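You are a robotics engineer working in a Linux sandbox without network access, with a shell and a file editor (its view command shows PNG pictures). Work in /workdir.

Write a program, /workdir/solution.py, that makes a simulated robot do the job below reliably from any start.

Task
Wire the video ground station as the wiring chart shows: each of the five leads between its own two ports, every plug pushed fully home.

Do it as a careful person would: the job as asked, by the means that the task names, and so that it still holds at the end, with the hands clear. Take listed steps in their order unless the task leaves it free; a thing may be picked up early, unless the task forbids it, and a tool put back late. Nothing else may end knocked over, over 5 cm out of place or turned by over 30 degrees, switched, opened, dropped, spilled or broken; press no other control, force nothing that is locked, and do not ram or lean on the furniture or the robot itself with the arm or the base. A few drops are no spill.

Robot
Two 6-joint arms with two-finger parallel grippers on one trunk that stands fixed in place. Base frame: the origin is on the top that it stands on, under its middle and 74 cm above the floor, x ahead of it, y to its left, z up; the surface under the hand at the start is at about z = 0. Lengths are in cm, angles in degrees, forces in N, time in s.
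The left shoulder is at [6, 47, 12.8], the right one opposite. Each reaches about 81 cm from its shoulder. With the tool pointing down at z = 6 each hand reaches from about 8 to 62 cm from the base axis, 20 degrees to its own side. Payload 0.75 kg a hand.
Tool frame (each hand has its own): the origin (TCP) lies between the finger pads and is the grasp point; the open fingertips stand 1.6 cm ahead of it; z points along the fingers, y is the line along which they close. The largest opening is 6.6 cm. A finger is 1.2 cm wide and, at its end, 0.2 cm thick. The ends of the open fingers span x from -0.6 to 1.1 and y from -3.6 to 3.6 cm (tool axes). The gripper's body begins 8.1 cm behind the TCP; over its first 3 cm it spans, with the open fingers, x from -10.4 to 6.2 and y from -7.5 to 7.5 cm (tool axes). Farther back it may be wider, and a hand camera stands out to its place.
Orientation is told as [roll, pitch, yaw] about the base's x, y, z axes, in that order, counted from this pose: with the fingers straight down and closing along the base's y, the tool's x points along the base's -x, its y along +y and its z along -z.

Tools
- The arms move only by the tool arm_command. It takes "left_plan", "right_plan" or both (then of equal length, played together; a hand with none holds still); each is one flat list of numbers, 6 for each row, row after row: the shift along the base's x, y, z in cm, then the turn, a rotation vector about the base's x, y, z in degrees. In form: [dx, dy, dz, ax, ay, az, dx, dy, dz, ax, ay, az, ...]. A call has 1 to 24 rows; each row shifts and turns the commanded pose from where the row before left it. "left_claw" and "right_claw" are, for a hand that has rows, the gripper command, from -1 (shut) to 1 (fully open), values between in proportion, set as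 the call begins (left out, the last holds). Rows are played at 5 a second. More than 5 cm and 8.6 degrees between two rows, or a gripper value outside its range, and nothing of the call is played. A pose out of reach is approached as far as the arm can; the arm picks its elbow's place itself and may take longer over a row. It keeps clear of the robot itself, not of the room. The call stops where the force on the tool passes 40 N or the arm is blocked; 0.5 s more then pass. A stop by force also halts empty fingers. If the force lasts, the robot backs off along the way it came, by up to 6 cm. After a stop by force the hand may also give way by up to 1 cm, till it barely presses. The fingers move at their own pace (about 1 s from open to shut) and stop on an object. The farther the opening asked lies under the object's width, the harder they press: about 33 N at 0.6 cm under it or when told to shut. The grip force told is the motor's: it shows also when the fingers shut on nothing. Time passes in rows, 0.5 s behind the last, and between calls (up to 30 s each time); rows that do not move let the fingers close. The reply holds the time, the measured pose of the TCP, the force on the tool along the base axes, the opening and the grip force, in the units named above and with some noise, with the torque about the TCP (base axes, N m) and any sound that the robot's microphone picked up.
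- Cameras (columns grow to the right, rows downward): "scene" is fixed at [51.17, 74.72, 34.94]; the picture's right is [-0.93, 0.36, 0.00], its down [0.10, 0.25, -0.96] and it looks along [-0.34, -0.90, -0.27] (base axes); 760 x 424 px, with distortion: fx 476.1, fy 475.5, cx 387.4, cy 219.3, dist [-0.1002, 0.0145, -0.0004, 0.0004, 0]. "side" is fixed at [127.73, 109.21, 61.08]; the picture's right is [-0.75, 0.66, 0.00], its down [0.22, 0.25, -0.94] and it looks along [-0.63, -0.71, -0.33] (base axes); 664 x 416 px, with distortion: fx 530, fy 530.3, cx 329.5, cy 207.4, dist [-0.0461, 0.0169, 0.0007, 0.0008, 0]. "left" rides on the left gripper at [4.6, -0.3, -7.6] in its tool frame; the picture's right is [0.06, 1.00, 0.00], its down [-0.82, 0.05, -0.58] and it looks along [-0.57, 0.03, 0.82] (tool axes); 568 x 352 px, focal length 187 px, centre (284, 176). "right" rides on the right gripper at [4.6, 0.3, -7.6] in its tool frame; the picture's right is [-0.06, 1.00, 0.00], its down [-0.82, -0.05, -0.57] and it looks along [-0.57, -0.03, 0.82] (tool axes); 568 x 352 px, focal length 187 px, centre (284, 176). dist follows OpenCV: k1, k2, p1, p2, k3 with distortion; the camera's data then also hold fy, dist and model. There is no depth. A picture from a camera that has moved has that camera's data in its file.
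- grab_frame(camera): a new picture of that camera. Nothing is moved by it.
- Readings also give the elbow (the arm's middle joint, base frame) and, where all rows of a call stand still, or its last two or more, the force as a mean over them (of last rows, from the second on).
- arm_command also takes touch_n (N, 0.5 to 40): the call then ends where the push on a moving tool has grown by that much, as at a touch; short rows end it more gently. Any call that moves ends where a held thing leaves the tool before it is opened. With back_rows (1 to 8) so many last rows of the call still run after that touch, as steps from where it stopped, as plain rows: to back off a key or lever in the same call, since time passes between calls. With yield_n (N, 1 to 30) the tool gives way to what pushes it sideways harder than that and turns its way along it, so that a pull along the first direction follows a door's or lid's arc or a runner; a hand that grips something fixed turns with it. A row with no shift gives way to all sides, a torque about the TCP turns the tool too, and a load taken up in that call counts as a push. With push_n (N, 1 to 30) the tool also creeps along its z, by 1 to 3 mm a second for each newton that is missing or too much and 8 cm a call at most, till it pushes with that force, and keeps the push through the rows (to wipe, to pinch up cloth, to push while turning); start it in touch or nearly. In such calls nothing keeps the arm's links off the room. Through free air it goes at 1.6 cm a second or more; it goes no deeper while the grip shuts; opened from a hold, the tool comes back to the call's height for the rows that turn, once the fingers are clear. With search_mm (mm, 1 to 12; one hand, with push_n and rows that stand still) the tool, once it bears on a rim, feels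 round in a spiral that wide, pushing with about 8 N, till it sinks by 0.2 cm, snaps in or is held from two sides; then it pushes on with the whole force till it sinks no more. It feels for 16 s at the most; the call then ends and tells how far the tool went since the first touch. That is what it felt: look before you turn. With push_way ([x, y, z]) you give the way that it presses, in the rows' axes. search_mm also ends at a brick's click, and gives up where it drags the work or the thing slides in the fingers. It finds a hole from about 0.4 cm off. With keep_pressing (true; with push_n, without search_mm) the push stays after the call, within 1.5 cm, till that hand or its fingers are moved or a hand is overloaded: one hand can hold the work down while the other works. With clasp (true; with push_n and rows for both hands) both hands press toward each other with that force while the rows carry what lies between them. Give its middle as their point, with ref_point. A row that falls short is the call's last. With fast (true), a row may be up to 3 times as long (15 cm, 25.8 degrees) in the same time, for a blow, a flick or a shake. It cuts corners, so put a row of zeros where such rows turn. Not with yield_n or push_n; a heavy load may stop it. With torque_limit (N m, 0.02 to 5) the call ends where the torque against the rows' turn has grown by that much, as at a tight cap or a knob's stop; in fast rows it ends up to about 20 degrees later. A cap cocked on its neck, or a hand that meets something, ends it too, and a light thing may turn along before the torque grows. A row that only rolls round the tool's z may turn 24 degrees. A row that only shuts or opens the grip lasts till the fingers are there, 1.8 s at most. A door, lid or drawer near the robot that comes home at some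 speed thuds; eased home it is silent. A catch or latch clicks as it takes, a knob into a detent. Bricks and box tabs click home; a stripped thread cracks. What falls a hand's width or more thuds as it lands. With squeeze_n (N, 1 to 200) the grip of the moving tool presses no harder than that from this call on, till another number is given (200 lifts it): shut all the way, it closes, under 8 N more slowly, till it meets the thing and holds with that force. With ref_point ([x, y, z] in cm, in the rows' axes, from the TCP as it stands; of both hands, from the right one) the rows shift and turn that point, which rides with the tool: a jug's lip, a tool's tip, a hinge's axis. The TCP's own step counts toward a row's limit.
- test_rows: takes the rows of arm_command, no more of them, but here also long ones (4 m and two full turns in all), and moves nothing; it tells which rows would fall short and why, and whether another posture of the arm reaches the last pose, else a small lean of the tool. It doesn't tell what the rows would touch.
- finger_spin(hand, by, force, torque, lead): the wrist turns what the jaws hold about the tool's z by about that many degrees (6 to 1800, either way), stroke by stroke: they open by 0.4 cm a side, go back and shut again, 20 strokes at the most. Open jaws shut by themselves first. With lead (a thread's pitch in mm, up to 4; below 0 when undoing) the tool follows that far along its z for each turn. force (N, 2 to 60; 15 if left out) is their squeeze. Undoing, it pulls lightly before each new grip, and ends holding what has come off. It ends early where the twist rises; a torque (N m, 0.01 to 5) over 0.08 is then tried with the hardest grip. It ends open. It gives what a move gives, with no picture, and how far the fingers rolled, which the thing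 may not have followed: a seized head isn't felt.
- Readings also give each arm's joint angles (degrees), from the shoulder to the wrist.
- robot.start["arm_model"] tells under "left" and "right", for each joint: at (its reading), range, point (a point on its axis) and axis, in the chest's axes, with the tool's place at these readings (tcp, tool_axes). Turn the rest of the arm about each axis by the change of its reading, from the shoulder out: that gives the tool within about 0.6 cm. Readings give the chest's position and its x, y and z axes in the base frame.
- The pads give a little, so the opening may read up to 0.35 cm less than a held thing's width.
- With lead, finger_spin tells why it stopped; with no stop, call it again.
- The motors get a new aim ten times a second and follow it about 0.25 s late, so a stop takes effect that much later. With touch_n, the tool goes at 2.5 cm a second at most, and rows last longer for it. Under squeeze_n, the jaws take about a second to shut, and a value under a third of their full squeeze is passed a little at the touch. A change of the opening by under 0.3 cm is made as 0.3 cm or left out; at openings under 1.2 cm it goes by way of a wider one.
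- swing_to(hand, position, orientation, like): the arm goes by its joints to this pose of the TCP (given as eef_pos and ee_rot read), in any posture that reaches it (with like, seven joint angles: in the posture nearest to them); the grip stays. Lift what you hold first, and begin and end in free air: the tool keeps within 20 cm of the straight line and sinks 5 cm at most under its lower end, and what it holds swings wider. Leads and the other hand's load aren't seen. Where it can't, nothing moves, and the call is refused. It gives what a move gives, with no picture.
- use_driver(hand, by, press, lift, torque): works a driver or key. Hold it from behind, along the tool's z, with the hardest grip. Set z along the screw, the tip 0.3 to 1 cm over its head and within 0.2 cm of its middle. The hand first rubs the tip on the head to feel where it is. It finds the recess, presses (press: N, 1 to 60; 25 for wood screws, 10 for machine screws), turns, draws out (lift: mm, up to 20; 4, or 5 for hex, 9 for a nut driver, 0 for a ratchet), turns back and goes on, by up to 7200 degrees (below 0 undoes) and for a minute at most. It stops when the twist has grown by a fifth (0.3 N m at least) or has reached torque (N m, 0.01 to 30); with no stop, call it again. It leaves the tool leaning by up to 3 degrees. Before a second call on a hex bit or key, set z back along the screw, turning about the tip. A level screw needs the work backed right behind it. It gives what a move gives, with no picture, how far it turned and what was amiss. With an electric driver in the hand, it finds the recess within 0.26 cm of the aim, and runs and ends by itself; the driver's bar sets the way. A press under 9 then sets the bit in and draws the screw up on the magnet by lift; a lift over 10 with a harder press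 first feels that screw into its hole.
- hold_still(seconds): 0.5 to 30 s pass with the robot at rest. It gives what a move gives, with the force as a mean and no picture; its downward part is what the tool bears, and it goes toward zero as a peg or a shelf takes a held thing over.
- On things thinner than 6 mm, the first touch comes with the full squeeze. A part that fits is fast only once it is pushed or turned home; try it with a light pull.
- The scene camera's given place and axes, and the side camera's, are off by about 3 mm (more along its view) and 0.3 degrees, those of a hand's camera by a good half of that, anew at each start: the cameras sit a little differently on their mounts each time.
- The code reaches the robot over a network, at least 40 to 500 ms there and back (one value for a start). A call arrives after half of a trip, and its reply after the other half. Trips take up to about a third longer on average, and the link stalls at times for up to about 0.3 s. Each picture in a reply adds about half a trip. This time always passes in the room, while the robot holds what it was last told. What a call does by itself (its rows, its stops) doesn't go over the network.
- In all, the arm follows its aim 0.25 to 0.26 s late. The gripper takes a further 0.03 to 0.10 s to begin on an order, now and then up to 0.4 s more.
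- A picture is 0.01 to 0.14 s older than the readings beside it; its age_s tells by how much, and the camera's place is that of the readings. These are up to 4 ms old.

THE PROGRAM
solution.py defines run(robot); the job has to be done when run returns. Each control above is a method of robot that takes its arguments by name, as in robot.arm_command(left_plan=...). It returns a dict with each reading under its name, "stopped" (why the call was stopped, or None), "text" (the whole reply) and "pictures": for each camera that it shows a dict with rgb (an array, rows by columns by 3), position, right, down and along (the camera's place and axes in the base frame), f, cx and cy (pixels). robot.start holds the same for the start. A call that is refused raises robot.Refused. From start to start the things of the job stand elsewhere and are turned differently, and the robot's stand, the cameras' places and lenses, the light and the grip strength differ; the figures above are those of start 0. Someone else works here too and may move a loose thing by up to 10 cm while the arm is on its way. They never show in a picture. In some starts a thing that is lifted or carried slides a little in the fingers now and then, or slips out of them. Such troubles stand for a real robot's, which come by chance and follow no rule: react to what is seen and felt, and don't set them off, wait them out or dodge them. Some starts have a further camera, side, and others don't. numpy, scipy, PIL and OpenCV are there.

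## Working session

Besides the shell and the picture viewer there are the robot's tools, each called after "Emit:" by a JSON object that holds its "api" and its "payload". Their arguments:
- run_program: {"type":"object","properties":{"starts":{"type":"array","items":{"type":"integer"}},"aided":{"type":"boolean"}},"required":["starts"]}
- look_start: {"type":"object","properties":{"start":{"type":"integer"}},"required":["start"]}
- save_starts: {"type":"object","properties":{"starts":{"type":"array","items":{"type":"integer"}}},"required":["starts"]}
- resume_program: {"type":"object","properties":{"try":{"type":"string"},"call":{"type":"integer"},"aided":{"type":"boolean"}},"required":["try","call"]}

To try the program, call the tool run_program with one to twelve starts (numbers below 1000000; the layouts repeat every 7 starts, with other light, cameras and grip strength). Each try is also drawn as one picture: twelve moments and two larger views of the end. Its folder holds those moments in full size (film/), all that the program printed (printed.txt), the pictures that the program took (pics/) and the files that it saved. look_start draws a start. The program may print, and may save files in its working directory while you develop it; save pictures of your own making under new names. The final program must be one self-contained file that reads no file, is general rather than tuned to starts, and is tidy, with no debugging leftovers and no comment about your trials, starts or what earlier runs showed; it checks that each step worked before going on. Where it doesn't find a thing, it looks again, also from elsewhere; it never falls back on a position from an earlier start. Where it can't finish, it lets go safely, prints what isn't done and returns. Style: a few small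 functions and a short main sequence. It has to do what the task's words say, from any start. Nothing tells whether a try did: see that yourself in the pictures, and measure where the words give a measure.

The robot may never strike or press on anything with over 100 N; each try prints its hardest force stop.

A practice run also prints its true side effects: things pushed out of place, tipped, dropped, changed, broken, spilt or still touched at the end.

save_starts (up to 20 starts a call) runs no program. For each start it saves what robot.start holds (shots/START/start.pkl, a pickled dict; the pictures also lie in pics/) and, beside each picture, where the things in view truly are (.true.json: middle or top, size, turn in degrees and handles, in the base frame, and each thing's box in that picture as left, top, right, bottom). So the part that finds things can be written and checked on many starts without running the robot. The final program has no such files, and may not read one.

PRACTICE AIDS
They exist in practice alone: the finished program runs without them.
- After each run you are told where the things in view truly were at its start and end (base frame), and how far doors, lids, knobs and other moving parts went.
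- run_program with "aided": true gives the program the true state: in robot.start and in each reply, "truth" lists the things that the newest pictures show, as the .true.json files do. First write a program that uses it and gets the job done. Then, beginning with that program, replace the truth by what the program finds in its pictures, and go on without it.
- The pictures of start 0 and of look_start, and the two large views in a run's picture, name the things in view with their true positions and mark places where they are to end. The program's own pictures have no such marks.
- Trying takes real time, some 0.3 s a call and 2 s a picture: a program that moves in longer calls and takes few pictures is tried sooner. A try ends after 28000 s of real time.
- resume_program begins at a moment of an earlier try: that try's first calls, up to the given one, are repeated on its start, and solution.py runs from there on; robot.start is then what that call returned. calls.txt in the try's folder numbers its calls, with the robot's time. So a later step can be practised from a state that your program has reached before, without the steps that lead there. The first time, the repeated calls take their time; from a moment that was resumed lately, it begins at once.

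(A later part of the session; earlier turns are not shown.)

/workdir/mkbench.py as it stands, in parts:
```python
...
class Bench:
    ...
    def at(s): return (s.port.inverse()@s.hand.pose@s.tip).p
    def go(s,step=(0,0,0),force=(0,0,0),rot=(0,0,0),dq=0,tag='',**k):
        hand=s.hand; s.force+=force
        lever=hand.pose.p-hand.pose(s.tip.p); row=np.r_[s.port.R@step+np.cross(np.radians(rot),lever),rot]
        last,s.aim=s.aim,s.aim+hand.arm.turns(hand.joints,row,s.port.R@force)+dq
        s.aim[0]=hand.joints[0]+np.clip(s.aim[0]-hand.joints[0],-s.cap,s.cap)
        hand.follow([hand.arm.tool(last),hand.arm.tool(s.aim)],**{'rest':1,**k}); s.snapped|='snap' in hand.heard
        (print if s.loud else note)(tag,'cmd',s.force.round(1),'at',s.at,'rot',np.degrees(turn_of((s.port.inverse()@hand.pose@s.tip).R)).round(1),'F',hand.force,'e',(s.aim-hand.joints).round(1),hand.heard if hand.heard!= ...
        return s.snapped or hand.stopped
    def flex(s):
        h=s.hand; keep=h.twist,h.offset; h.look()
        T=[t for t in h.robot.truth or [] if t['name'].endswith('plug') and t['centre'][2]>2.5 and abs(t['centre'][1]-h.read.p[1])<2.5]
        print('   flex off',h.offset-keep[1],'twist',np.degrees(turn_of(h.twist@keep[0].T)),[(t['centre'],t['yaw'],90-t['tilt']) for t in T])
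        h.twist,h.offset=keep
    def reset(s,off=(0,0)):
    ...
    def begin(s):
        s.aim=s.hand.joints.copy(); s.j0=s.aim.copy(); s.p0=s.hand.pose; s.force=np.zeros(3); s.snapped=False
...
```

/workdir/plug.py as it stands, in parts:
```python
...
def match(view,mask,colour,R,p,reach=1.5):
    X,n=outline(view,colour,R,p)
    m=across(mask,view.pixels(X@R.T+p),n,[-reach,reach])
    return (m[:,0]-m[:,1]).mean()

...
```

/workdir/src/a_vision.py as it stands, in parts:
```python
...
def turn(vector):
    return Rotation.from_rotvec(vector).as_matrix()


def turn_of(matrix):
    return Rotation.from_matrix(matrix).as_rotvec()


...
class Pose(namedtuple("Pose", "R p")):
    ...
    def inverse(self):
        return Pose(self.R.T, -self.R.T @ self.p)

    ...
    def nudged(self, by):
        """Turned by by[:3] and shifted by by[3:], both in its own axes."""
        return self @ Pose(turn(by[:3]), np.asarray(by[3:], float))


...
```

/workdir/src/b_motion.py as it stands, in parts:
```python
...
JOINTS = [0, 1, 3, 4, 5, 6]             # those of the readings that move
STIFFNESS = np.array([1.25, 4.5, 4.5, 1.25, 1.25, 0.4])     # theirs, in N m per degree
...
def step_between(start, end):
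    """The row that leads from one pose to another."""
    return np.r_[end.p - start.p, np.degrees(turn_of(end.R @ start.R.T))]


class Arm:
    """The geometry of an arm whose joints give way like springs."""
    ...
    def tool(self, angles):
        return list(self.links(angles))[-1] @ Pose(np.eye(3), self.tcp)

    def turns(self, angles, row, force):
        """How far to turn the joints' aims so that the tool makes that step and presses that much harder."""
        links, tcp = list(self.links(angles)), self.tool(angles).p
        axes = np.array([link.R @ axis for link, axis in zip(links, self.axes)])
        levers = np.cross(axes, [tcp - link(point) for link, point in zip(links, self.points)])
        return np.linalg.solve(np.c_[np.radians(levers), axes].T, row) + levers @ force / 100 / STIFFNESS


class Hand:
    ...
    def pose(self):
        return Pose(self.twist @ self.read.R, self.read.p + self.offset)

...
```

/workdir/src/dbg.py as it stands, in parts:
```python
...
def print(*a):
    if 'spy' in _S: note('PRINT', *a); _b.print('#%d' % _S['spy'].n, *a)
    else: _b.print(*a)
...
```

Emit:
{"api": "resume_program", "payload": {"try": "010_start7", "call": 53, "aided": true}}

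```text
start 7: the program ran to its end; ended at 218 s after 99 calls; force stops 0; side effects: station white lead b is still touched; picture: runs/017_start7/film.png
truly, at the start (base frame, cm): blue lead middle [30.3, -34.7, 0.3]; blue plug middle [19.2, -34.2, 0.6], turned 71.0 degrees; blue plug middle [21.2, -28.3, 0.6], turned 71.0 degrees; red lead middle [41.6, -6.5, -0.1]; red plug middle [30.6, -8.9, 0.7], turned 85.0 degrees; red plug middle [31.5, -0.6, 1.0], turned 74.0 degrees; white lead middle [33.2, -4.2, 0.2]; white plug middle [22.2, -4.8, 0.5], turned 78.0 degrees; white plug middle [23.4, 1.2, 0.5], turned 75.0 degrees; yellow lead middle [31.0, 12.8, 0.3]; yellow plug middle [20.1, 9.4, 0.6], turned 92.0 degrees; yellow plug middle [20.0, 15.6, 0.6], turned 92.0 degrees; green lead middle [38.6, 25.2, 0.2]; green plug middle [29.5, 18.8, 0.6], turned 109.0 degrees; green plug middle [27.5, 24.7, 0.6], turned 109.0 degrees
truly, at the end (base frame, cm): blue lead middle [30.3, -34.7, 0.3]; blue plug middle [19.2, -34.2, 0.6], turned 71.0 degrees; blue plug middle [21.2, -28.3, 0.6], turned 71.0 degrees; red lead middle [41.7, -6.3, -0.1]; red plug middle [30.6, -8.9, 0.6], turned 85.0 degrees; red plug middle [32.3, 1.8, 0.6], turned 59.0 degrees; white lead middle [25.7, 5.5, 3.0]; white plug middle [20.9, -4.8, 0.5], turned 135.0 degrees; white plug middle [14.2, 5.3, 3.7], turned 91.0 degrees; yellow lead middle [31.0, 12.8, 0.3]; yellow plug middle [20.1, 9.4, 0.6], turned 92.0 degrees; yellow plug middle [20.0, 15.6, 0.6], turned 92.0 degrees; green lead middle [38.6, 25.2, 0.2]; green plug middle [29.5, 18.8, 0.6], turned 109.0 degrees; green plug middle [27.5, 24.7, 0.6], turned 109.0 degrees; wiring chart middle [-20.2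, 0.8, 13.3], turned 84.0 degrees
#17 wy [0.22 0.27 0.27 0.28 0.39 0.47 0.47 0.53 0.55 0.59 0.58 0.57] [ 0.57 -0.15  0.1 ] False None [18.3 -2.6 -8.1]
#18    flex off [-0.03 -0.16  0.03] twist [-0.09  0.08  0.03] [([14.3, 5.4, 3.7], 90.0, 3)]
#48 wrist [0.16 0.33 0.33 0.42 0.44 0.51 0.54 0.67 1.06 1.15] [ 1.15 -0.24  0.8 ] False None [20.7 -3.1 -5.7]
#49    flex off [-0.02 -0.18  0.01] twist [-0.17  0.07  0.09] [([14.3, 5.4, 4.0], 90.0, 12)]
#74 wyz [0.73 0.78 0.96 1.39 1.39 1.41 1.41 1.4  1.4  1.41 1.41 1.37] [1.37 0.42 0.35] False None [20.2 -9.4 -6.1]
#75    flex off [-0.04 -0.18  0.05] twist [-0.15  0.09  0.06] [([14.2, 4.8, 3.9], 91.0, 47)]
#98 wristz [1.39 1.37 1.37 1.37 1.37 1.36 1.36 1.36 1.35 1.36] [ 1.36 -0.11  0.15] False None [25.6 -6.8 -2.1]
#99    flex off [-0.05 -0.22  0.05] twist [-0.25  0.16 -0.  ] [([14.2, 5.3, 3.7], 91.0, 47)]
```

```bash
cd /workdir && cat > src/x2.py <<'E'
def run(robot):
    b=Bench(robot); b.begin(); sg=b.hand.sign; b.cap=99
    for shove,z in ((19,-4),(19,-4),(14,-4),(19,0),(14,0)):
        b.reset((0,0))
        if b.at[0]>-0.3: print('stuck'); break
        for k in range(3): b.go(step=(0.25,0,0))
        out=[]
        for m in [dict(force=(5,0,z/2))]*2+[dict(force=(5,0,0))]*2+[dict(force=(shove,0,0),pace=5,rest=1)]:
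            done=b.go(**m); out.append(b.at[0])
            if done: break
        print(shove,z,np.array(out),b.at,b.snapped,b.hand.stopped and b.hand.stopped[:50],b.hand.force); b.flex()
E
python mkbench.py src/x2.py 010_start11:52 010_start7:53 010_start9:103 010_start13:54
```

```text
(no output)
```

Emit:
{"api": "resume_program", "payload": {"try": "010_start7", "call": 53, "aided": true}}

```text
start 7: the program ran to its end; ended at 185 s after 78 calls; force stops 0; side effects: station white lead b is still touched; picture: runs/018_start7/film.png
truly, at the start (base frame, cm): blue lead middle [30.3, -34.7, 0.3]; blue plug middle [19.2, -34.2, 0.6], turned 71.0 degrees; blue plug middle [21.2, -28.3, 0.6], turned 71.0 degrees; red lead middle [41.6, -6.5, -0.1]; red plug middle [30.6, -8.9, 0.7], turned 85.0 degrees; red plug middle [31.5, -0.6, 1.0], turned 74.0 degrees; white lead middle [33.2, -4.2, 0.2]; white plug middle [22.2, -4.8, 0.5], turned 78.0 degrees; white plug middle [23.4, 1.2, 0.5], turned 75.0 degrees; yellow lead middle [31.0, 12.8, 0.3]; yellow plug middle [20.1, 9.4, 0.6], turned 92.0 degrees; yellow plug middle [20.0, 15.6, 0.6], turned 92.0 degrees; green lead middle [38.6, 25.2, 0.2]; green plug middle [29.5, 18.8, 0.6], turned 109.0 degrees; green plug middle [27.5, 24.7, 0.6], turned 109.0 degrees
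truly, at the end (base frame, cm): blue lead middle [30.3, -34.7, 0.3]; blue plug middle [19.2, -34.2, 0.6], turned 71.0 degrees; blue plug middle [21.2, -28.3, 0.6], turned 71.0 degrees; red lead middle [41.7, -6.3, -0.1]; red plug middle [30.6, -8.9, 0.6], turned 85.0 degrees; red plug middle [32.4, 1.8, 0.6], turned 59.0 degrees; white lead middle [28.1, 3.2, 2.5]; white plug middle [21.7, -4.5, 0.5], turned 111.0 degrees; white plug middle [14.7, 5.4, 3.8], turned 91.0 degrees; yellow lead middle [31.0, 12.8, 0.3]; yellow plug middle [20.1, 9.4, 0.6], turned 92.0 degrees; yellow plug middle [20.0, 15.6, 0.6], turned 92.0 degrees; green lead middle [38.6, 25.2, 0.2]; green plug middle [29.5, 18.8, 0.6], turned 109.0 degrees; green plug middle [27.5, 24.7, 0.6], turned 109.0 degrees; wiring chart middle [-20.2, 0.8, 13.3], turned 84.0 degrees
#10 19 -4 [0.24 0.29 0.3  0.3  1.38] [ 1.38 -0.06  0.24] True stopped in row 3 (left hand): the arm was blocked; [ 1.7 -5.5  3.1]
#11    flex off [-0.01 -0.04 -0.  ] twist [-0.03  0.26  0.09] [([14.0, 5.4, 3.6], 90.0, 1)]
#29 19 -4 [0.49 0.49 0.49 0.5  0.84] [ 0.84 -0.11  0.11] False stopped in row 3 (left hand): the arm was blocked; [ 2.1 -4.2 -0.4]
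#30    flex off [ 0.12  0.04 -0.03] twist [-0.05 -0.08  0.24] [([15.4, 5.5, 3.8], 91.0, 20)]
#44 14 -4 [1.33 1.33 1.33 1.36 1.38] [ 1.38 -0.04 -0.01] False stopped in row 2 (left hand): the arm was blocked  [ 1.6 -4.1 -1.1]
#45    flex off [-0.01  0.04 -0.03] twist [0.01 0.22 0.02] [([14.7, 5.4, 3.7], 90.0, 21)]
#61 19 0 [1.35 1.34 1.34 1.35 1.34] [1.34 0.04 0.12] False stopped in row 3 (left hand): the arm was blocked  [ 2.5 -3.6 -0.2]
#62    flex off [-0.05  0.05 -0.03] twist [ 0.08  0.16 -0.01] [([14.7, 5.4, 3.8], 90.0, 22)]
#77 14 0 [1.37 1.37 1.37 1.37 1.38] [ 1.38 -0.06  0.01] False stopped in row 2 (left hand): the arm was blocked  [ 2.5 -4.2 -0.5]
#78    flex off [-0.02 -0.04 -0.03] twist [-0.01  0.19  0.05] [([14.7, 5.4, 3.8], 91.0, 22)]
```

```bash
cd /workdir && python - <<'E'
import pickle,numpy as np,glob
for d in ['007_start0','007_start1','007_start3','007_start4','006_start2','006_start6','004_start5']+['010_start%d'%k for k in range(7,14)]:
    try: L=pickle.load(open('runs/%s/log.pkl'%d,'rb'))
    except Exception as e: print(d,e); continue
    g={s:[r[s+'_grasp_force'] for n,k,r in L if s+'_opening' in r and 1<r[s+'_opening']<2.15 and r[s+'_grasp_force']>10] for s in ('left','right')}
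    print(d,{s:(round(float(np.median(v)),1) if v else None) for s,v in g.items()})
E
cat > src/x2.py <<'E'
def run(robot):
    b=Bench(robot); b.begin(); sg=b.hand.sign; b.cap=99; b.loud=True
    for shove,z in ((19,-4),):
        for k in range(3): b.go(step=(0.25,0,0))
        out=[]
        for m in [dict(force=(5,0,z/2))]*2+[dict(force=(5,0,0))]*2+[dict(force=(shove,0,0),pace=5,rest=1)]:
            done=b.go(**m); out.append(b.at[0])
            if done: break
        b.flex()
E
python mkbench.py src/x2.py 010_start11:52 010_start7:53 010_start9:103 010_start13:54
```

```text
007_start0 {'left': 33.1, 'right': 33.0}
007_start1 {'left': 33.0, 'right': 33.0}
007_start3 {'left': 28.0, 'right': 28.0}
007_start4 {'left': 33.0, 'right': 33.0}
006_start2 {'left': 27.0, 'right': 27.0}
006_start6 {'left': 29.9, 'right': 29.9}
004_start5 {'left': None, 'right': None}
010_start7 {'left': 33.1, 'right': 33.0}
010_start8 {'left': 33.0, 'right': 32.9}
010_start9 {'left': 29.0, 'right': 29.0}
010_start10 {'left': 25.0, 'right': 25.0}
010_start11 {'left': 33.0, 'right': 33.0}
010_start12 {'left': 33.1, 'right': 33.0}
010_start13 {'left': 33.0, 'right': 33.0}
```

Emit:
{"api": "resume_program", "payload": {"try": "010_start13", "call": 54, "aided": true}}

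```text
start 13: the program ran to its end; ended at 99 s after 10 calls; force stops 0; side effects: station white lead a is still touched; picture: runs/019_start13/film.png
truly, at the start (base frame, cm): blue lead middle [30.1, -25.7, 0.3]; blue plug middle [19.8, -29.7, 0.6], turned 96.0 degrees; blue plug middle [19.1, -23.5, 0.6], turned 93.0 degrees; red lead middle [28.1, -16.5, 0.3]; red plug middle [17.2, -19.3, 0.6], turned 87.0 degrees; red plug middle [17.6, -13.1, 0.6], turned 87.0 degrees; white lead middle [28.0, 0.0, 0.3]; white plug middle [16.9, -3.1, 0.5], turned 91.0 degrees; white plug middle [17.8, 3.2, 0.5], turned 91.0 degrees; yellow lead middle [31.3, 8.8, 0.4]; yellow plug middle [20.1, 10.2, 0.6], turned 66.0 degrees; yellow plug middle [22.3, 15.9, 0.6], turned 67.0 degrees; green lead middle [33.3, 22.6, 0.3]; green plug middle [22.2, 21.3, 0.6], turned 80.0 degrees; green plug middle [23.2, 27.4, 0.6], turned 80.0 degrees
truly, at the end (base frame, cm): blue lead middle [30.1, -25.7, 0.3]; blue plug middle [19.8, -29.7, 0.6], turned 96.0 degrees; blue plug middle [19.1, -23.5, 0.6], turned 93.0 degrees; red lead middle [28.1, -16.5, 0.3]; red plug middle [17.2, -19.3, 0.6], turned 87.0 degrees; red plug middle [17.6, -13.1, 0.6], turned 87.0 degrees; white lead middle [26.2, -1.8, 1.1]; white plug middle [14.5, -7.7, 3.5], turned 90.0 degrees; white plug middle [17.0, 3.3, 0.5], turned 91.0 degrees; yellow lead middle [30.8, 7.9, 0.4]; yellow plug middle [20.1, 10.2, 0.6], turned 66.0 degrees; yellow plug middle [22.3, 15.9, 0.6], turned 66.0 degrees; green lead middle [33.3, 22.6, 0.3]; green plug middle [22.2, 21.3, 0.6], turned 80.0 degrees; green plug middle [23.2, 27.4, 0.6], turned 80.0 degrees; wiring chart middle [-16.3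, -1.2, 13.3], turned 91.0 degrees
#2  cmd [0. 0. 0.] at [-0.36  0.02 -0.05] rot [0.1 0.1 0.2] F [ 3.4  7.8 -1.6] e [-0.1 -0.1  0.1  0.1 -0.  -0. ]  
#3  cmd [0. 0. 0.] at [-0.13  0.06 -0.03] rot [-0.   0.1  0.1] F [ 3.2  7.7 -1.3] e [-0.1  0.1  0.1  0.1 -0.  -0. ]  
#4  cmd [0. 0. 0.] at [ 0.04 -0.    0.01] rot [-0.   0.2  0.1] F [ 4.   6.5 -0.5] e [ 0.  -0.   0.2  0.2 -0.2 -0. ]  
#5  cmd [ 5.  0. -2.] at [ 0.25 -0.01  0.04] rot [-0.4  0.1 -0.4] F [ 7.4  6.4 -0.7] e [ 1.4  0.7 -0.2  0.1  0.9 -0.1]  
#6  cmd [10.  0. -4.] at [ 0.27 -0.04  0.04] rot [-0.4  0.1 -0.4] F [13.3  8.9  2.8] e [ 3.   0.8  0.1  0.4  1.3 -0.2]  
#7  cmd [15.  0. -4.] at [ 0.37 -0.08  0.05] rot [-0.3  0.1 -0.4] F [15.8  7.8 -3.3] e [ 4.6  0.8  0.2  1.   1.7 -0.4]  
#8  cmd [20.  0. -4.] at [ 0.39 -0.09  0.06] rot [-0.2  0.1 -0.5] F [18.9  8.7 -3.6] e [ 6.2  0.9  0.5  1.5  2.2 -0.5]  
#9  cmd [39.  0. -4.] at [1.37 0.01 0.12] rot [ 0.5 -0.5 -0.1] F [-1.7 -3.6 -1.2] e [11.1  1.2  0.7  3.1  3.5 -1.3]  stopped in row 3 (right hand):
#10    flex off [ 0.03 -0.01  0.02] twist [0.07 0.05 0.01] [([14.5, -7.7, 3.5], 90.0, -2)]
```

```bash
cd /workdir && cat > roll.py <<'E'
import re,sys,numpy as np
from scipy.spatial.transform import Rotation as Ro
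np.set_printoptions(precision=2,suppress=True,linewidth=200,floatmode='fixed',sign=' ')
def vecs(l): return [np.array(v.replace(',',' ').split(),float) for v in re.findall(r'\[([-\d\.\s,e]+)\]',l)]
out=[]
for run in sys.argv[2:]:
    L=open('runs/'+run+'/notes.txt').read().split('\n'); job='';cur=[];hand='';n=0
    for i,l in enumerate(L):
        if l.startswith('JOB'): job=' '.join(l.split()[1:4])
        m=re.match(r'  #(\d+) t=\d+ (\w)',l)
        if m: n=int(m[1]); hand=m[2]; rot=vecs(l)[2]
        if l.startswith('look'): tw=vecs(l)[1]
        def ax():
            R=Ro.from_rotvec(tw,degrees=True).as_matrix()@Ro.from_euler('xyz',rot,degrees=True).as_matrix()@np.diag([-1.,1,-1])
            return np.degrees(np.arcsin(R[2,1])),(np.degrees(np.arctan2(R[1,1],R[0,1]))-90)%360-180
        if l.startswith('held'): r0=ax()[0]
        if l.startswith('lean '):
            if not cur: n0=n
            cur.append(vecs(l)+[ax()])
        if l.startswith('leaned'):
            if cur[-1][3][0]>0 and cur[-1][0][0]>0.15 and job.split()[0] in sys.argv[1]:
                c=cur[-1]; d={int(x[3][0]):x[0][0] for x in cur}
                out.append((d.get(12,0),f"{job[:18]:19s}{hand} {run[-2:].strip('t'):2s}#{n0:3d} {l.split(']')[2][:11]:11s} d8 {d.get(8,0):.2f} d12 {d.get(12,0):.2f} d16 {d.get(16,0):.2f} roll grasp {r0:5.1f} entry {cur[2][4][0]:5.1f} end {c[4][0]:5.1f} yaw {cur[2][4][1]:5.1f} {c[4][1]:5.1f} yz {cur[3][0][1:]} {c[0][1:]}"))
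            cur=[]
print('\n'.join(s for _,s in sorted(out)))
E
python roll.py white 010_start7 010_start8 010_start9 010_start10 010_start11 010_start12 010_start13; python roll.py blue 010_start7 010_start8 010_start9 010_start10 010_start11 010_start12 010_start13
```

```text
white recorder 5   r 9 # 53  28.00 True d8 0.23 d12 0.25 d16 0.38 roll grasp   0.1 entry   0.1 end   0.4 yaw   0.2  -0.8 yz [ 0.04  0.01] [ 0.07  0.04]
white hub 5        l 11# 52  28.00 Fals d8 0.24 d12 0.26 d16 0.30 roll grasp   0.2 entry   0.3 end   0.5 yaw   1.2   1.9 yz [-0.05  0.02] [-0.02  0.06]
white recorder 5   r 11#123  28.00 True d8 0.23 d12 0.27 d16 0.30 roll grasp   0.1 entry   0.3 end   0.5 yaw   0.7  -0.7 yz [-0.07  0.00] [ 0.03 -0.03]
white recorder 5   r 8 #146  28.00 True d8 0.22 d12 0.27 d16 0.28 roll grasp   0.1 entry   0.1 end   0.5 yaw   0.9  -0.5 yz [-0.04  0.03] [-0.04  0.01]
white hub 5        l 9 #103  28.00 Fals d8 0.24 d12 0.28 d16 0.48 roll grasp  -0.0 entry   0.1 end   0.3 yaw   0.3   0.8 yz [-0.04  0.05] [-0.00  0.13]
white recorder 5   r 10#103  28.00 True d8 0.26 d12 0.29 d16 0.31 roll grasp   0.1 entry   0.2 end   0.5 yaw  -0.7  -1.6 yz [ 0.05  0.02] [ 0.02  0.03]
white recorder 5   r 13# 54  28.00 Fals d8 0.26 d12 0.29 d16 0.33 roll grasp  -0.4 entry  -0.6 end  -0.4 yaw   0.1  -1.1 yz [-0.07 -0.01] [-0.04  0.12]
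white hub 5        l 13#149  28.00 True d8 0.14 d12 0.30 d16 0.37 roll grasp   0.1 entry   0.2 end   0.3 yaw   0.7   0.9 yz [-0.04  0.04] [-0.10  0.01]
white hub 5        l 9 #154  28.00 Fals d8 0.27 d12 0.30 d16 0.31 roll grasp  -0.0 entry  -0.2 end  -0.1 yaw   0.3   0.8 yz [ 0.01 -0.01] [-0.04  0.08]
white hub 5        l 10# 56  28.00 True d8 0.25 d12 0.31 d16 0.34 roll grasp   0.0 entry   0.0 end   0.1 yaw  -0.9  -0.4 yz [-0.02  0.03] [ 0.12  0.07]
white recorder 5   r 7 #131  28.00 True d8 0.27 d12 0.31 d16 0.35 roll grasp   0.1 entry  -0.0 end   0.1 yaw   0.6  -0.2 yz [ 0.02  0.01] [-0.05  0.04]
white hub 5        l 11# 77  16.00 True d8 0.31 d12 0.34 d16 0.00 roll grasp   0.2 entry   0.2 end   0.3 yaw  -0.3   0.5 yz [ 0.04 -0.00] [ 0.02  0.01]
white hub 5        l 7 # 53  28.00 Fals d8 0.27 d12 0.34 d16 0.39 roll grasp   0.1 entry  -0.0 end   0.3 yaw   0.7   0.8 yz [-0.08  0.06] [-0.18  0.03]
white hub 5        l 9 #129  28.00 Fals d8 0.31 d12 0.36 d16 0.42 roll grasp  -0.0 entry  -0.0 end  -0.0 yaw   0.1   0.9 yz [ 0.04  0.05] [-0.02  0.10]
white hub 5        l 12#100  28.00 True d8 0.32 d12 0.37 d16 0.44 roll grasp   0.4 entry   0.7 end   0.3 yaw   1.1   1.9 yz [ 0.02  0.04] [-0.04  0.02]
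white recorder 5   r 13#196  28.00 Fals d8 0.33 d12 0.38 d16 0.42 roll grasp   0.1 entry   0.5 end   0.4 yaw  -0.4  -1.6 yz [-0.01  0.07] [-0.12  0.07]
white hub 5        l 7 # 82  28.00 True d8 0.29 d12 0.39 d16 0.47 roll grasp   0.1 entry   0.3 end   0.5 yaw   0.5   0.7 yz [-0.08  0.05] [-0.16  0.05]
white hub 5        l 8 # 55  28.00 True d8 0.25 d12 0.40 d16 0.45 roll grasp   0.1 entry   0.6 end   0.6 yaw   0.3   1.0 yz [ 0.05  0.10] [-0.09  0.14]
white recorder 5   r 12# 51  16.00 True d8 0.39 d12 0.49 d16 0.00 roll grasp   0.2 entry   0.2 end   0.3 yaw   0.4  -0.2 yz [-0.05  0.02] [ 0.11  0.03]
white hub 5        l 9 #189  18.00 True d8 0.31 d12 0.50 d16 0.58 roll grasp  -0.0 entry  -0.1 end  -0.0 yaw  -0.5   0.4 yz [-0.00  0.08] [ 0.03  0.13]
white recorder 5   r 13#279  18.00 True d8 0.27 d12 0.50 d16 0.59 roll grasp   0.2 entry   0.0 end   0.3 yaw  -0.7  -1.9 yz [ 0.05  0.02] [-0.07  0.04]
white recorder 5   r 13#222  28.00 Fals d8 0.51 d12 0.52 d16 0.56 roll grasp   0.1 entry   0.4 end   0.2 yaw   0.5  -0.1 yz [ 0.04  0.00] [-0.05  0.12]
white recorder 5   r 13# 76  28.00 Fals d8 0.63 d12 0.67 d16 0.69 roll grasp  -0.4 entry  -0.6 end  -0.6 yaw  -0.9  -1.0 yz [ 0.04 -0.29] [ 0.01  0.21]
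blue recorder OUT  r 8 #289  28.00 True d8 0.29 d12 0.31 d16 0.53 roll grasp   0.1 entry   0.4 end   0.4 yaw   1.6   0.6 yz [ 0.02  0.03] [-0.06  0.06]
blue recorder OUT  r 11#292  16.00 True d8 0.30 d12 0.33 d16 0.00 roll grasp  -0.1 entry   0.0 end   0.2 yaw  -0.1  -1.3 yz [ 0.00  0.01] [ 0.00  0.01]
blue recorder OUT  r 13#432  18.00 True d8 0.34 d12 0.35 d16 0.62 roll grasp   0.3 entry   0.1 end   0.3 yaw  -1.0  -1.4 yz [ 0.01 -0.03] [-0.06 -0.02]
blue recorder OUT  r 7 #290  28.00 True d8 0.38 d12 0.41 d16 0.66 roll grasp  -0.0 entry  -0.3 end  -0.2 yaw  -0.8  -1.3 yz [-0.02  0.05] [-0.00  0.05]
blue monitor VIDEO r 12#437  16.00 True d8 0.37 d12 0.47 d16 0.00 roll grasp   0.2 entry   0.4 end   0.4 yaw  -0.2  -1.2 yz [ 0.10  0.05] [ 0.11  0.04]
blue recorder OUT  r 12#263  16.00 True d8 0.27 d12 0.47 d16 0.00 roll grasp   0.2 entry   0.2 end   0.1 yaw  -0.2  -0.8 yz [ 0.03  0.05] [ 0.14  0.05]
blue monitor VIDEO r 7 #339  28.00 True d8 0.38 d12 0.48 d16 0.63 roll grasp   0.0 entry   0.3 end   0.1 yaw  -1.3  -2.0 yz [ 0.08  0.02] [ 0.04  0.10]
blue monitor VIDEO r 10#285  18.00 True d8 0.43 d12 0.49 d16 0.57 roll grasp   0.2 entry   0.5 end   0.5 yaw  -2.7  -3.9 yz [ 0.09  0.06] [ 0.00  0.10]
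blue monitor VIDEO r 11#336  14.00 True d8 0.28 d12 0.50 d16 0.00 roll grasp   0.0 entry   0.0 end  -0.1 yaw  -1.3  -1.9 yz [ 0.06  0.04] [ 0.04  0.03]
blue recorder OUT  r 10#239  18.00 True d8 0.33 d12 0.52 d16 0.57 roll grasp   0.2 entry   0.2 end   0.3 yaw  -0.7  -1.6 yz [-0.01 -0.01] [-0.00  0.00]
blue monitor VIDEO r 13#478  16.00 True d8 0.34 d12 0.57 d16 0.00 roll grasp  -0.0 entry   0.0 end   0.2 yaw  -1.0  -1.7 yz [ 0.09  0.05] [-0.03  0.06]
blue monitor VIDEO r 8 #341  14.00 True d8 0.50 d12 0.58 d16 0.00 roll grasp   0.1 entry   0.6 end   0.3 yaw  -0.8  -1.4 yz [ 0.11  0.06] [ 0.00  0.06]
```

```bash
cd /workdir && cat > stiff.py <<'E'
import re,sys,pickle,numpy as np
exec(open('src/a_vision.py').read()+open('src/b_motion.py').read())
np.set_printoptions(precision=2,suppress=True,linewidth=200)
def jac(arm,q):
    links,tcp=list(arm.links(q)),arm.tool(q).p
    axes=np.array([l.R@a for l,a in zip(links,arm.axes)])
    return np.cross(axes,[tcp-l(p) for l,p in zip(links,arm.points)]),axes
D={}
for run in sys.argv[1:]:
    st=pickle.load(open('shots/%s/start.pkl'%run.split('start')[1],'rb')); LOG=pickle.load(open('runs/%s/log.pkl'%run,'rb'))
    L=open('runs/'+run+'/notes.txt').read().split('\n'); seqs=[];cur=[];n=0
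    for l in L:
        m=re.match(r'  #(\d+) t=\d+ (\w)',l)
        if m: n=int(m[1]); side={'l':'left','r':'right'}[m[2]]
        if l.startswith('lean '): cur.append(n)
        if l.startswith('leaned'):
            if len(cur)>8 and float(l.split(']')[2].split()[0])>0: seqs.append((side,cur))
            cur=[]
    for side,cur in seqs:
        arm=Arm(st['arm_model'][side]); r=LOG[cur[0]-1][2]; q=np.array(r[side+'_joint angles'])[JOINTS]; aim=q.copy(); P=arm.tool(q); rows=[]
        for n in cur[1:]:
            name,k,r=LOG[n-1]
            for row in np.reshape(k[side+'_plan'],(-1,6)): P=Pose(turn(np.radians(row[3:]))@P.R,P.p+row[:3])
            for _ in range(4): aim=aim+arm.turns(aim,step_between(arm.tool(aim),P),np.zeros(3))
            q=np.array(r[side+'_joint angles'])[JOINTS]; lev,ax=jac(arm,q)
            tau=-(lev@np.array(r[side+'_contact_force'])/100+ax@np.array(r[side+'_torque']))
            rows.append(np.r_[aim-q,tau])
        rows=np.array(rows); D.setdefault((run,side),[]).append(rows-rows.mean(0))
for k,v in D.items():
    v=np.vstack(v); e,t=v[:,:6],v[:,6:]; K=(e*t).sum(0)/(e*e).sum(0)
    print(k,len(v),'K',K,'sd e',e.std(0),'res',(t-K*e).std(0))
E
python stiff.py 010_start7 010_start8 010_start9 010_start10 010_start11 010_start12 010_start13
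```

```text
('010_start7', 'left') 55 K [ 1.07 -1.77  2.54  1.31  0.9   0.07] sd e [2.03 0.15 0.13 0.86 0.37 0.22] res [0.3  0.56 0.72 0.18 0.31 0.03]
('010_start7', 'right') 162 K [1.18 0.59 5.09 1.11 1.9  0.08] sd e [1.99 0.18 0.31 0.43 0.72 0.3 ] res [0.39 0.66 0.76 0.18 0.35 0.03]
('010_start8', 'left') 66 K [1.08 0.36 2.1  1.34 1.47 0.13] sd e [1.65 0.23 0.21 0.48 0.44 0.19] res [0.33 0.58 0.92 0.22 0.4  0.03]
('010_start8', 'right') 62 K [ 1.14 -1.34  4.29  1.34  1.45  0.18] sd e [1.69 0.16 0.18 0.62 0.53 0.23] res [0.26 0.7  0.86 0.18 0.36 0.03]
('010_start9', 'right') 52 K [ 1.08 -0.59  1.72  1.34  1.16  0.13] sd e [1.83 0.21 0.17 0.64 0.46 0.25] res [0.31 0.85 0.98 0.15 0.38 0.03]
('010_start9', 'left') 94 K [1.19 1.11 4.28 1.43 1.37 0.07] sd e [1.89 0.25 0.24 0.54 0.52 0.17] res [0.3  0.67 0.8  0.18 0.39 0.03]
('010_start10', 'left') 64 K [ 1.17 -1.18  3.8   1.33  1.86  0.14] sd e [1.7  0.13 0.27 0.54 0.6  0.28] res [0.29 0.46 0.69 0.13 0.35 0.03]
('010_start10', 'right') 78 K [ 1.17 -0.33  3.19  1.32  1.64  0.11] sd e [1.64 0.15 0.2  0.6  0.54 0.28] res [0.27 0.63 0.83 0.14 0.28 0.03]
('010_start11', 'left') 107 K [1.13 0.15 3.85 1.33 1.47 0.11] sd e [1.82 0.24 0.2  0.54 0.63 0.2 ] res [0.28 0.71 0.66 0.21 0.32 0.02]
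('010_start11', 'right') 72 K [ 1.14 -0.85  2.68  1.43  1.27  0.15] sd e [1.65 0.23 0.18 0.54 0.6  0.24] res [0.25 0.54 0.8  0.15 0.39 0.03]
('010_start12', 'right') 192 K [1.13 0.1  2.22 1.39 0.88 0.13] sd e [1.88 0.2  0.12 0.76 0.33 0.16] res [0.28 0.59 0.9  0.16 0.38 0.03]
('010_start12', 'left') 41 K [ 1.12 -3.03  2.14  1.4   1.59  0.14] sd e [2.08 0.12 0.16 0.64 0.54 0.21] res [0.39 0.77 1.09 0.19 0.49 0.03]
('010_start13', 'right') 217 K [1.19 0.2  5.32 1.2  1.81 0.09] sd e [2.04 0.16 0.26 0.56 0.69 0.31] res [0.34 0.63 0.79 0.16 0.37 0.03]
('010_start13', 'left') 28 K [ 1.08 -1.96  3.36  1.34  1.53  0.08] sd e [1.9  0.12 0.22 0.69 0.53 0.11] res [0.27 0.47 0.72 0.13 0.33 0.02]
```

```bash
cd /workdir && cat > stiff2.py <<'E'
import re,sys,pickle,numpy as np
np.set_printoptions(precision=3,suppress=True,linewidth=200)
def vecs(l): return [np.array(v.replace(',',' ').split(),float) for v in re.findall(r'\[([-\d\.\s,e]+)\]',l)]
D={}
for run in sys.argv[1:]:
    LOG=pickle.load(open('runs/%s/log.pkl'%run,'rb'))
    L=open('runs/'+run+'/notes.txt').read().split('\n'); cur=[];n=0
    for l in L:
        m=re.match(r'  #(\d+) t=\d+ (\w)',l)
        if m: n=int(m[1]); side={'l':'left','r':'right'}[m[2]]
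        if l.startswith('lean '):
            v=vecs(l); r=LOG[n-1][2]
            if side+'_torque' in r and len(cur)>=0: cur.append(np.r_[v[3],v[0],r[side+'_contact_force'],100*np.array(r[side+'_torque']),abs(r[side+'_eef_pos'][1]),v[1]])
        if l.startswith('leaned'):
            if len(cur)>8 and float(l.split(']')[2].split()[0])>0:
                c=np.array(cur)[3:]; D.setdefault((side,c[0,12]>13),[]).append(c-c.mean(0))
            cur=[]
for k,v in sorted(D.items()):
    v=np.vstack(v); A=v[:,:3]
    print(k,len(v)); print(np.linalg.lstsq(A,np.c_[v[:,6:12],v[:,4:6],v[:,13:16]],rcond=None)[0])
E
python stiff2.py 010_start7 010_start8 010_start9 010_start10 010_start11 010_start12 010_start13
```

```text
('left', np.False_) 264
[[ 0.893 -0.069 -0.335 -1.279 -2.522  1.246  0.     0.001 -0.006  0.004  0.03 ]
 [-0.14   1.509  0.321  2.929  1.516 -3.616 -0.016 -0.006  0.051  0.025 -0.11 ]
 [-0.177  0.061 -1.352 -1.431 -4.176  1.136  0.001 -0.011 -0.004 -0.015  0.005]]
('left', np.True_) 123
[[ 0.922 -0.193 -0.404 -1.217 -2.39   1.337  0.001  0.002 -0.009  0.001  0.027]
 [-0.566  1.314  0.204  4.485  1.435 -5.012 -0.024 -0.005 -0.018  0.021 -0.058]
 [-0.184 -0.175 -1.316 -1.601 -1.417  1.736  0.001 -0.002 -0.024 -0.013 -0.017]]
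('right', np.False_) 531
[[ 0.928  0.099 -0.231  0.819 -2.336 -0.948 -0.001  0.002  0.01   0.007 -0.033]
 [ 0.251  2.048 -0.086  0.089 -1.813 -2.014 -0.015 -0.     0.03   0.011 -0.055]
 [ 0.036  0.135 -0.807  1.422 -2.768 -0.441 -0.013  0.015 -0.016  0.003 -0.033]]
('right', np.True_) 174
[[ 0.983  0.199 -0.327  0.735 -3.124 -1.052  0.     0.001  0.015  0.003 -0.044]
 [ 0.467  1.984 -0.166 -0.514  0.428 -2.081 -0.012 -0.     0.063 -0.037 -0.094]
 [-0.164 -0.678 -0.945  1.995 -3.046 -1.528  0.013  0.001  0.037 -0.003 -0.019]]
```

```bash
cd /workdir && cat > stiff3.py <<'E'
import re,sys,pickle,numpy as np
exec(open('src/a_vision.py').read()+open('src/b_motion.py').read())
np.set_printoptions(precision=2,suppress=True,linewidth=200)
def jac(arm,q):
    links,tcp=list(arm.links(q)),arm.tool(q).p
    axes=np.array([l.R@a for l,a in zip(links,arm.axes)])
    return np.c_[np.cross(axes,[tcp-l(p) for l,p in zip(links,arm.points)])/100,axes]
st=pickle.load(open('shots/11/start.pkl','rb')); LOG=pickle.load(open('runs/010_start11/log.pkl','rb'))
arm=Arm(st['arm_model']['left']); q=np.array(LOG[60][2]['left_joint angles'])[JOINTS]; J=jac(arm,q); print(q); print(J)
W=np.array([0.91,-0.12,-0.33,-.011,-.025,.011]); print('tau real',J@W,'model',J[:,0],'K',J@W/J[:,0]*STIFFNESS)
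for K in ([1.14,4.5,4.5,1.4,1.4,.15],[1.14,4.5,4.5,1.5,1.5,.4]):
    print(np.linalg.solve(J,J[:,0]*K/STIFFNESS)*[1,1,1,100,100,100])
print('wanted tau',J@[1,0,0,0,-.013,0])
E
python stiff3.py; python jm5.py 2>&1 | tail -1; sed -n 1,30p jm5.py
```

```text
[  64.4   26.    93.2   32.5   73.9 -125.1]
[[-0.42 -0.09 -0.    0.    0.   -1.  ]
 [-0.03  0.06 -0.42  0.9   0.43 -0.  ]
 [-0.14  0.28 -0.23  0.9   0.43  0.  ]
 [-0.12 -0.12  0.09 -0.38  0.79  0.49]
 [-0.11  0.16  0.05  0.65  0.6  -0.47]
 [-0.   -0.    0.    0.53  0.08  0.84]]
tau real [-0.38  0.08 -0.1  -0.14 -0.16  0.  ] model [-0.42 -0.03 -0.14 -0.12 -0.11 -0.  ] K [  1.14 -11.88   3.38   1.4    1.87 -10.  ]
[ 0.91 -0.02 -0.02  0.33 -3.22  0.12]
[ 0.91 -0.01 -0.04  0.14 -4.54  0.37]
wanted tau [-0.42 -0.04 -0.14 -0.13 -0.12 -0.  ]
IndexError: list index out of range
exec(open('jm.py').read().split("if __name__")[0])
import sys
M,O=track(sys.argv[1],sys.argv[2]); a,b=int(sys.argv[3]),int(sys.argv[4]); prev=None
np.set_printoptions(precision=1,floatmode='fixed',sign=' ')
for o in O:
    qc=o['q']+o['e']
    if a<=o['n']<=b and prev is not None: print(o['n'],'%2d'%len(o['rows']),'q',o['q'],'e',o['e'],'tau',o['tau'],'F',o['F'][:3],'T',o['F'][3:]*10)
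    prev=(qc,o['q'])
```

```bash
cd /workdir && cat > src/x2.py <<'E'
def run(robot):
    b=Bench(robot); b.begin(); sg=b.hand.sign; b.cap=99; rng=np.random.default_rng(1); port=b.port; R=[]
    for n in range(60):
        dy,dz,pitch,yaw,fy,fz=rng.uniform([-.06,-.06,-3,-3,-.4,-.7],[.06,.06,3,3,.4,.1])
        b.port=port.nudged([0,np.radians(pitch),np.radians(yaw),0,0,0]); b.reset((dy,dz)); b.port=port
        if b.at[0]>-0.3: print('stuck'); break
        b.go(step=(0.75,0,0),pace=0.25); rec=[dy,dz,pitch,yaw,fy,fz,*b.at,*b.hand.force]
        for f in (5,5,4):
            b.go(force=(f,f*fy,f*fz)); rec+=[*b.at,*b.hand.force]
        rec+=list(np.degrees(turn_of((b.port.inverse()@b.hand.pose@b.tip).R)))
        T=[t for t in robot.truth or [] if t['name'].endswith('plug') and t['centre'][2]>2.5][0]; rec+=[T['yaw'],90-T['tilt']]
        R.append(rec); np.save('trials.npy',np.array(R))
        if b.snapped or rec[-1]>6: print('snap/pitch',n); break
E
python mkbench.py src/x2.py 010_start11:52 010_start7:53 010_start9:103 010_start13:54
```

```text
(no output)
```

Emit:
{"api": "resume_program", "payload": {"try": "010_start11", "call": 52, "aided": true}}

```text
start 11: the program ran to its end; ended at 264 s after 143 calls; force stops 0; side effects: station white lead b is still touched; picture: runs/020_start11/film.png
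truly, at the start (base frame, cm): blue lead middle [28.8, -26.5, 0.3]; blue plug middle [17.7, -27.3, 0.6], turned 78.0 degrees; blue plug middle [18.9, -21.3, 0.6], turned 78.0 degrees; red lead middle [35.3, -11.0, 0.3]; red plug middle [26.9, -18.3, 0.6], turned 114.0 degrees; red plug middle [24.3, -12.6, 0.6], turned 114.0 degrees; white lead middle [31.7, 2.5, 0.2]; white plug middle [24.1, -5.6, 0.5], turned 121.0 degrees; white plug middle [21.0, -0.3, 0.5], turned 121.0 degrees; yellow lead middle [34.2, 13.9, 0.3]; yellow plug middle [25.2, 6.9, 0.6], turned 112.0 degrees; yellow plug middle [22.9, 12.7, 0.6], turned 112.0 degrees; green lead middle [27.9, 26.7, 0.3]; green plug middle [16.9, 25.3, 0.6], turned 81.0 degrees; green plug middle [17.8, 31.4, 0.6], turned 81.0 degrees
truly, at the end (base frame, cm): blue lead middle [28.8, -26.5, 0.3]; blue plug middle [17.7, -27.3, 0.6], turned 78.0 degrees; blue plug middle [18.9, -21.3, 0.6], turned 78.0 degrees; red lead middle [35.3, -11.0, 0.3]; red plug middle [26.9, -18.3, 0.6], turned 114.0 degrees; red plug middle [24.3, -12.6, 0.6], turned 114.0 degrees; white lead middle [28.3, 5.0, 1.5]; white plug middle [24.0, -5.6, 0.5], turned 131.0 degrees; white plug middle [14.9, 5.8, 3.6], turned 95.0 degrees; yellow lead middle [34.2, 13.9, 0.3]; yellow plug middle [25.2, 6.9, 0.6], turned 112.0 degrees; yellow plug middle [22.9, 12.7, 0.6], turned 112.0 degrees; green lead middle [27.9, 26.7, 0.3]; green plug middle [16.9, 25.3, 0.6], turned 81.0 degrees; green plug middle [17.8, 31.4, 0.6], turned 81.0 degrees; wiring chart middle [-18.4, 14.0, 13.3], turned 89.0 degrees
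#143 snap/pitch 11
```

```bash
cd /workdir && python -c "
import numpy as np
np.set_printoptions(precision=2,suppress=True,linewidth=250,floatmode='fixed',sign=' ')
R=np.load('runs/020_start11/trials.npy')
for r in R: print(r[:6],r[6:9],r[[12,18,24]],r[25:27],r[27:30].round(0).astype(int),r[30:33].round(1),r[33:].astype(int))
"
```

```text
[ 0.00  0.05 -2.14  2.69 -0.15 -0.36] [ 0.03 -0.02  0.01] [ 0.19  0.21  0.28] [ 0.00  0.02] [ 16 -12  -3] [-0.30 -2.20  3.40] [94 -2]
[ 0.04 -0.01  0.30 -2.83  0.20 -0.27] [ 0.05  0.12  0.03] [ 0.06  0.08  0.09] [ 0.13  0.04] [14 -1 -5] [-0.10  1.00 -1.60] [ 89   1]
[-0.02  0.03 -1.18 -0.28 -0.29 -0.38] [ 0.07 -0.03  0.03] [ 0.25  0.32  0.33] [-0.02  0.05] [ 15 -12  -2] [-0.30 -1.20 -0.30] [ 91   0]
[-0.04 -0.03  1.50 -1.32 -0.01  0.08] [ 0.05 -0.03  0.06] [ 0.25  0.35  0.37] [-0.03  0.07] [15 -5 -9] [-0.10  2.00 -1.60] [ 89   3]
[ 0.06  0.03  0.25 -1.34 -0.27  0.08] [ 0.10  0.06  0.05] [ 0.32  0.38  0.37] [-0.07  0.06] [14 -9 -9] [-0.10  0.40 -1.10] [ 90   2]
[ 0.00 -0.05  0.74  1.66  0.09  0.03] [ 0.07 -0.04  0.07] [ 0.27  0.32  0.32] [-0.08  0.11] [ 18 -12  -8] [ 0.30  0.70  1.70] [ 93   2]
[-0.06  0.00 -0.24 -2.63  0.11 -0.02] [ 0.11 -0.02 -0.10] [ 0.25  0.40  0.47] [-0.04 -0.01] [16 -9 -4] [-0.10  0.00 -2.70] [88 -1]
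[ 0.01 -0.03  2.04  0.06  0.01 -0.10] [ 0.14 -0.07  0.06] [ 0.28  0.34  0.35] [-0.09  0.16] [16 -7 -5] [ 0.10  2.10  0.10] [ 92   5]
[-0.04  0.04  1.10  1.72 -0.25 -0.06] [ 0.07 -0.08  0.15] [ 0.20  0.25  0.25] [-0.11  0.16] [ 16 -13  -6] [ 0.10  1.30  1.90] [ 93   4]
[-0.04 -0.05  2.13  2.17  0.30 -0.32] [ 0.05 -0.06  0.12] [ 0.27  0.30  0.41] [-0.01  0.13] [13 -1 -5] [ 0.30  2.30  1.70] [ 93   5]
[-0.03 -0.06  0.87  1.32  0.27 -0.47] [ 0.12 -0.05  0.10] [ 0.13  0.34  0.48] [-0.04  0.20] [15 -3  0] [ 0.40  0.80  0.90] [ 92   4]
[-0.03  0.02  1.83  2.78 -0.28 -0.31] [ 0.03 -0.06  0.02] [ 0.04  0.05  0.06] [-0.23  0.02] [18 -8 -2] [-0.10  2.40  3.10] [ 95  12]
```

```bash
cd /workdir && for s in 7 9 10 11 13; do echo == $s; grep -A4 -E '^leaned.* 28.00 False' runs/010_start$s/notes.txt | grep -E '^(leaned|find_tip|depth)' | sed -E 's/stopped in row.*//; s/find_tip \[[^]]*\]/ft/' | awk '{printf "%s ", $0} /^depth/{print ""}' | sed -E 's/\] \[[^]]*\] 28.00 False/]/; s/\[1[45][^]]*\] hd [^ ]* pitch [^ ]*//' | cut -c1-190 | head -8; done
```

```text
== 7
leaned [ 0.5  -0.02  0.06]  ft [-0.04  0.01 -0.04] [-0.23  1.35  0.22]  TRUE d=[-0.07 -0.04 -0.  ] yaw 180.0 pitch 2 depth [0.52 0.01 0.08] 
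leaned [1.1  0.02 0.04]  ft [-0.   -0.02 -0.  ] [ 0.01 -0.23 -0.46]  TRUE d=[-0.05  0.    0.08] yaw 178.0 pitch 1 depth [1.05 0.02 0.06] 
leaned [ 0.91 -0.04  0.08]  ft [0.02 0.05 0.08] [ 0.01 -2.15  1.03]  TRUE d=[-0.02  0.    0.07] yaw 178.0 pitch -2 depth [ 0.92 -0.04  0.08] 
leaned [ 0.94 -0.03  0.1 ]  ft [-0.04  0.01  0.08] [-0.   -0.83  0.3 ]  TRUE d=[-0.05 -0.01  0.  ] yaw 178.0 pitch -2 depth [ 0.95 -0.02  0.08] 
leaned [ 0.84 -0.03  0.08]  ft [-0.01 -0.01  0.09] [ 0.   -1.5  -0.09]  TRUE d=[-0.    0.01 -0.01] yaw 179.0 pitch -3 depth [0.9  0.   0.07] 
leaned [ 0.89 -0.01  0.08]  ft [-0.05  0.01  0.12] [ 0.   -2.02  0.1 ]  TRUE d=[ 0.01 -0.01  0.01] yaw 178.0 pitch -3 depth [0.89 0.   0.06] 
leaned [ 0.83 -0.    0.09]  ft [0.   0.   0.11] [-0.   -2.49  0.07]  TRUE d=[ 0.04 -0.01  0.01] yaw 178.0 pitch -3 depth [ 0.86 -0.    0.07] 
leaned [ 0.88 -0.03  0.09]  ft [-0.08 -0.01  0.11] [-0.01 -0.52 -0.1 ]  TRUE d=[-0.1  -0.02 -0.04] yaw 178.0 pitch -3 depth [ 0.81 -0.01  0.16] 
== 9
leaned [ 0.54 -0.02  0.05]  ft [-0.01  0.02 -0.03] [-0.23  0.61  0.55]  TRUE d=[ 0.02 -0.09  0.06] yaw 181.0 pitch 1 depth [ 0.54 -0.03  0.04] 
leaned [ 0.54 -0.04  0.07]  ft [-0.01  0.03 -0.03] [-0.24  0.48  0.75]  TRUE d=[-0.07 -0.08  0.05] yaw 181.0 pitch 1 depth [ 0.53 -0.03  0.04] 
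leaned [ 0.59 -0.05  0.05]  ft [-0.04  0.02 -0.18] [-0.09  3.64  0.62]  TRUE d=[-0.02 -0.09 -0.01] yaw 181.0 pitch 4 depth [ 0.53 -0.01  0.  ] 
== 10
leaned [ 1.05 -0.05  0.11]  ft [-0.13  0.06 -0.04] [-0.04  2.54  0.94] [13.93 14.33  3.69] hd 181.2 pitch 0.3 TRUE d=[-0.05 -0.03 -0.01] yaw 182.0 pitch 2 depth [0.92 0.03 0.05] 
== 11
leaned [ 0.56 -0.07  0.14]  ft [-0.03  0.07 -0.14] [-0.2   2.76  1.72]  TRUE d=[-0.03 -0.07  0.02] yaw 182.0 pitch 3 depth [ 0.55  0.01 -0.03] 
leaned [0.91 0.02 0.26]  ft [-0.36 -0.01 -0.49] [-0.01  8.99  0.51] [13.98  9.94  3.97] hd 179.0 pitch -2.0 TRUE d=[-0.4  -0.04  0.07] yaw 180.0 pitch 8 depth [ 0.57 -0.04 -0.05] 
leaned [ 0.31 -0.1   0.08]  ft [-0.39 -0.03 -0.67] [-0.02 12.5  -0.11]  TRUE d=[-0.39 -0.09  0.15] yaw 180.0 pitch 2 depth [ 0.07 -0.08  0.18] 
== 13
leaned [0.99 0.11 0.26]  ft [-0.33 -0.08 -1.01] [-0.28  9.95 -2.23] [13.5  -7.38  4.18] hd 179.3 pitch 4.5 TRUE d=[-1.08  0.04  0.39] yaw 177.0 pitch 4 depth [ 0.53  0.02 -0.59] 
leaned [0.85 0.13 0.22]  ft [-0.29  0.33  0.27] [ 0.11 -7.65  5.39] [13.09 -7.52  4.89] hd 179.1 pitch 4.3 TRUE d=[-1.29  0.    0.19] yaw 180.0 pitch 18 leaned [ 1.41 -0.02  0.27] [-1.4 -4.5
leaned [ 0.88 -0.01  0.33]  ft [-0.39  0.22  0.29] [ 0.04 -9.34  3.07] [13.08 -7.35  4.45] hd 181.0 pitch -1.7 TRUE d=[-1.3  -0.04  0.25] yaw 179.0 pitch 10 leaned [0.71 0.   0.15] [-2.  -3.
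leaned [1.08 0.02 0.03]  ft [-0.11 -0.02 -0.16] [-0.    3.38 -0.82] [13.82 -3.2   3.65] hd 178.8 pitch -3.4 TRUE d=[-0.11  0.02 -0.04] yaw 178.0 pitch 2 depth [ 1.02 -0.03  0.04] 
leaned [0.89 0.01 0.05]  ft [0.04 0.02 0.1 ] [-0.01 -2.59  0.29]  TRUE d=[0.09 0.01 0.08] yaw 179.0 pitch -2 depth [ 0.92 -0.02  0.04] 
leaned [0.98 0.01 0.03]  ft [-0.01 -0.02  0.06] [-0.   -0.97 -0.56] [13.94 -3.21  3.56] hd 179.6 pitch -2.3 TRUE d=[0.01 0.01 0.07] yaw 179.0 pitch -2 depth [1.   0.03 0.07] 
leaned [0.91 0.03 0.07]  ft [ 0.   -0.03  0.07] [ 0.   -1.26 -0.86]  TRUE d=[ 0.07 -0.07  0.08] yaw 179.0 pitch -2 depth [0.94 0.03 0.07] 
leaned [ 0.98 -0.03  0.07]  ft [-0.02  0.    0.1 ] [-0.   -1.71 -0.04] [13.94 -3.22  3.5 ] hd 178.6 pitch -3.4 TRUE d=[0.01 0.   0.01] yaw 178.0 pitch -2 depth [ 1.   -0.01  0.06] 
```

```bash
cd /workdir && cat > src/x2.py <<'E'
def run(robot):
    b=Bench(robot); b.begin(); sg=b.hand.sign; b.loud=True
    ff=np.array([1,0.2*sg,-0.3])
    b.go(step=(0.75,0,0),pace=0.25)
    for m in [dict(force=5*ff)]*4+[dict(force=(1,y*sg,0)) for y in (7,7,-7,-7,7,7,-7,-7)]:
        if b.go(**m): break
    b.flex()
E
python mkbench.py src/x2.py 010_start11:52 010_start7:53 010_start9:103 010_start13:54
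```

```text
(no output)
```

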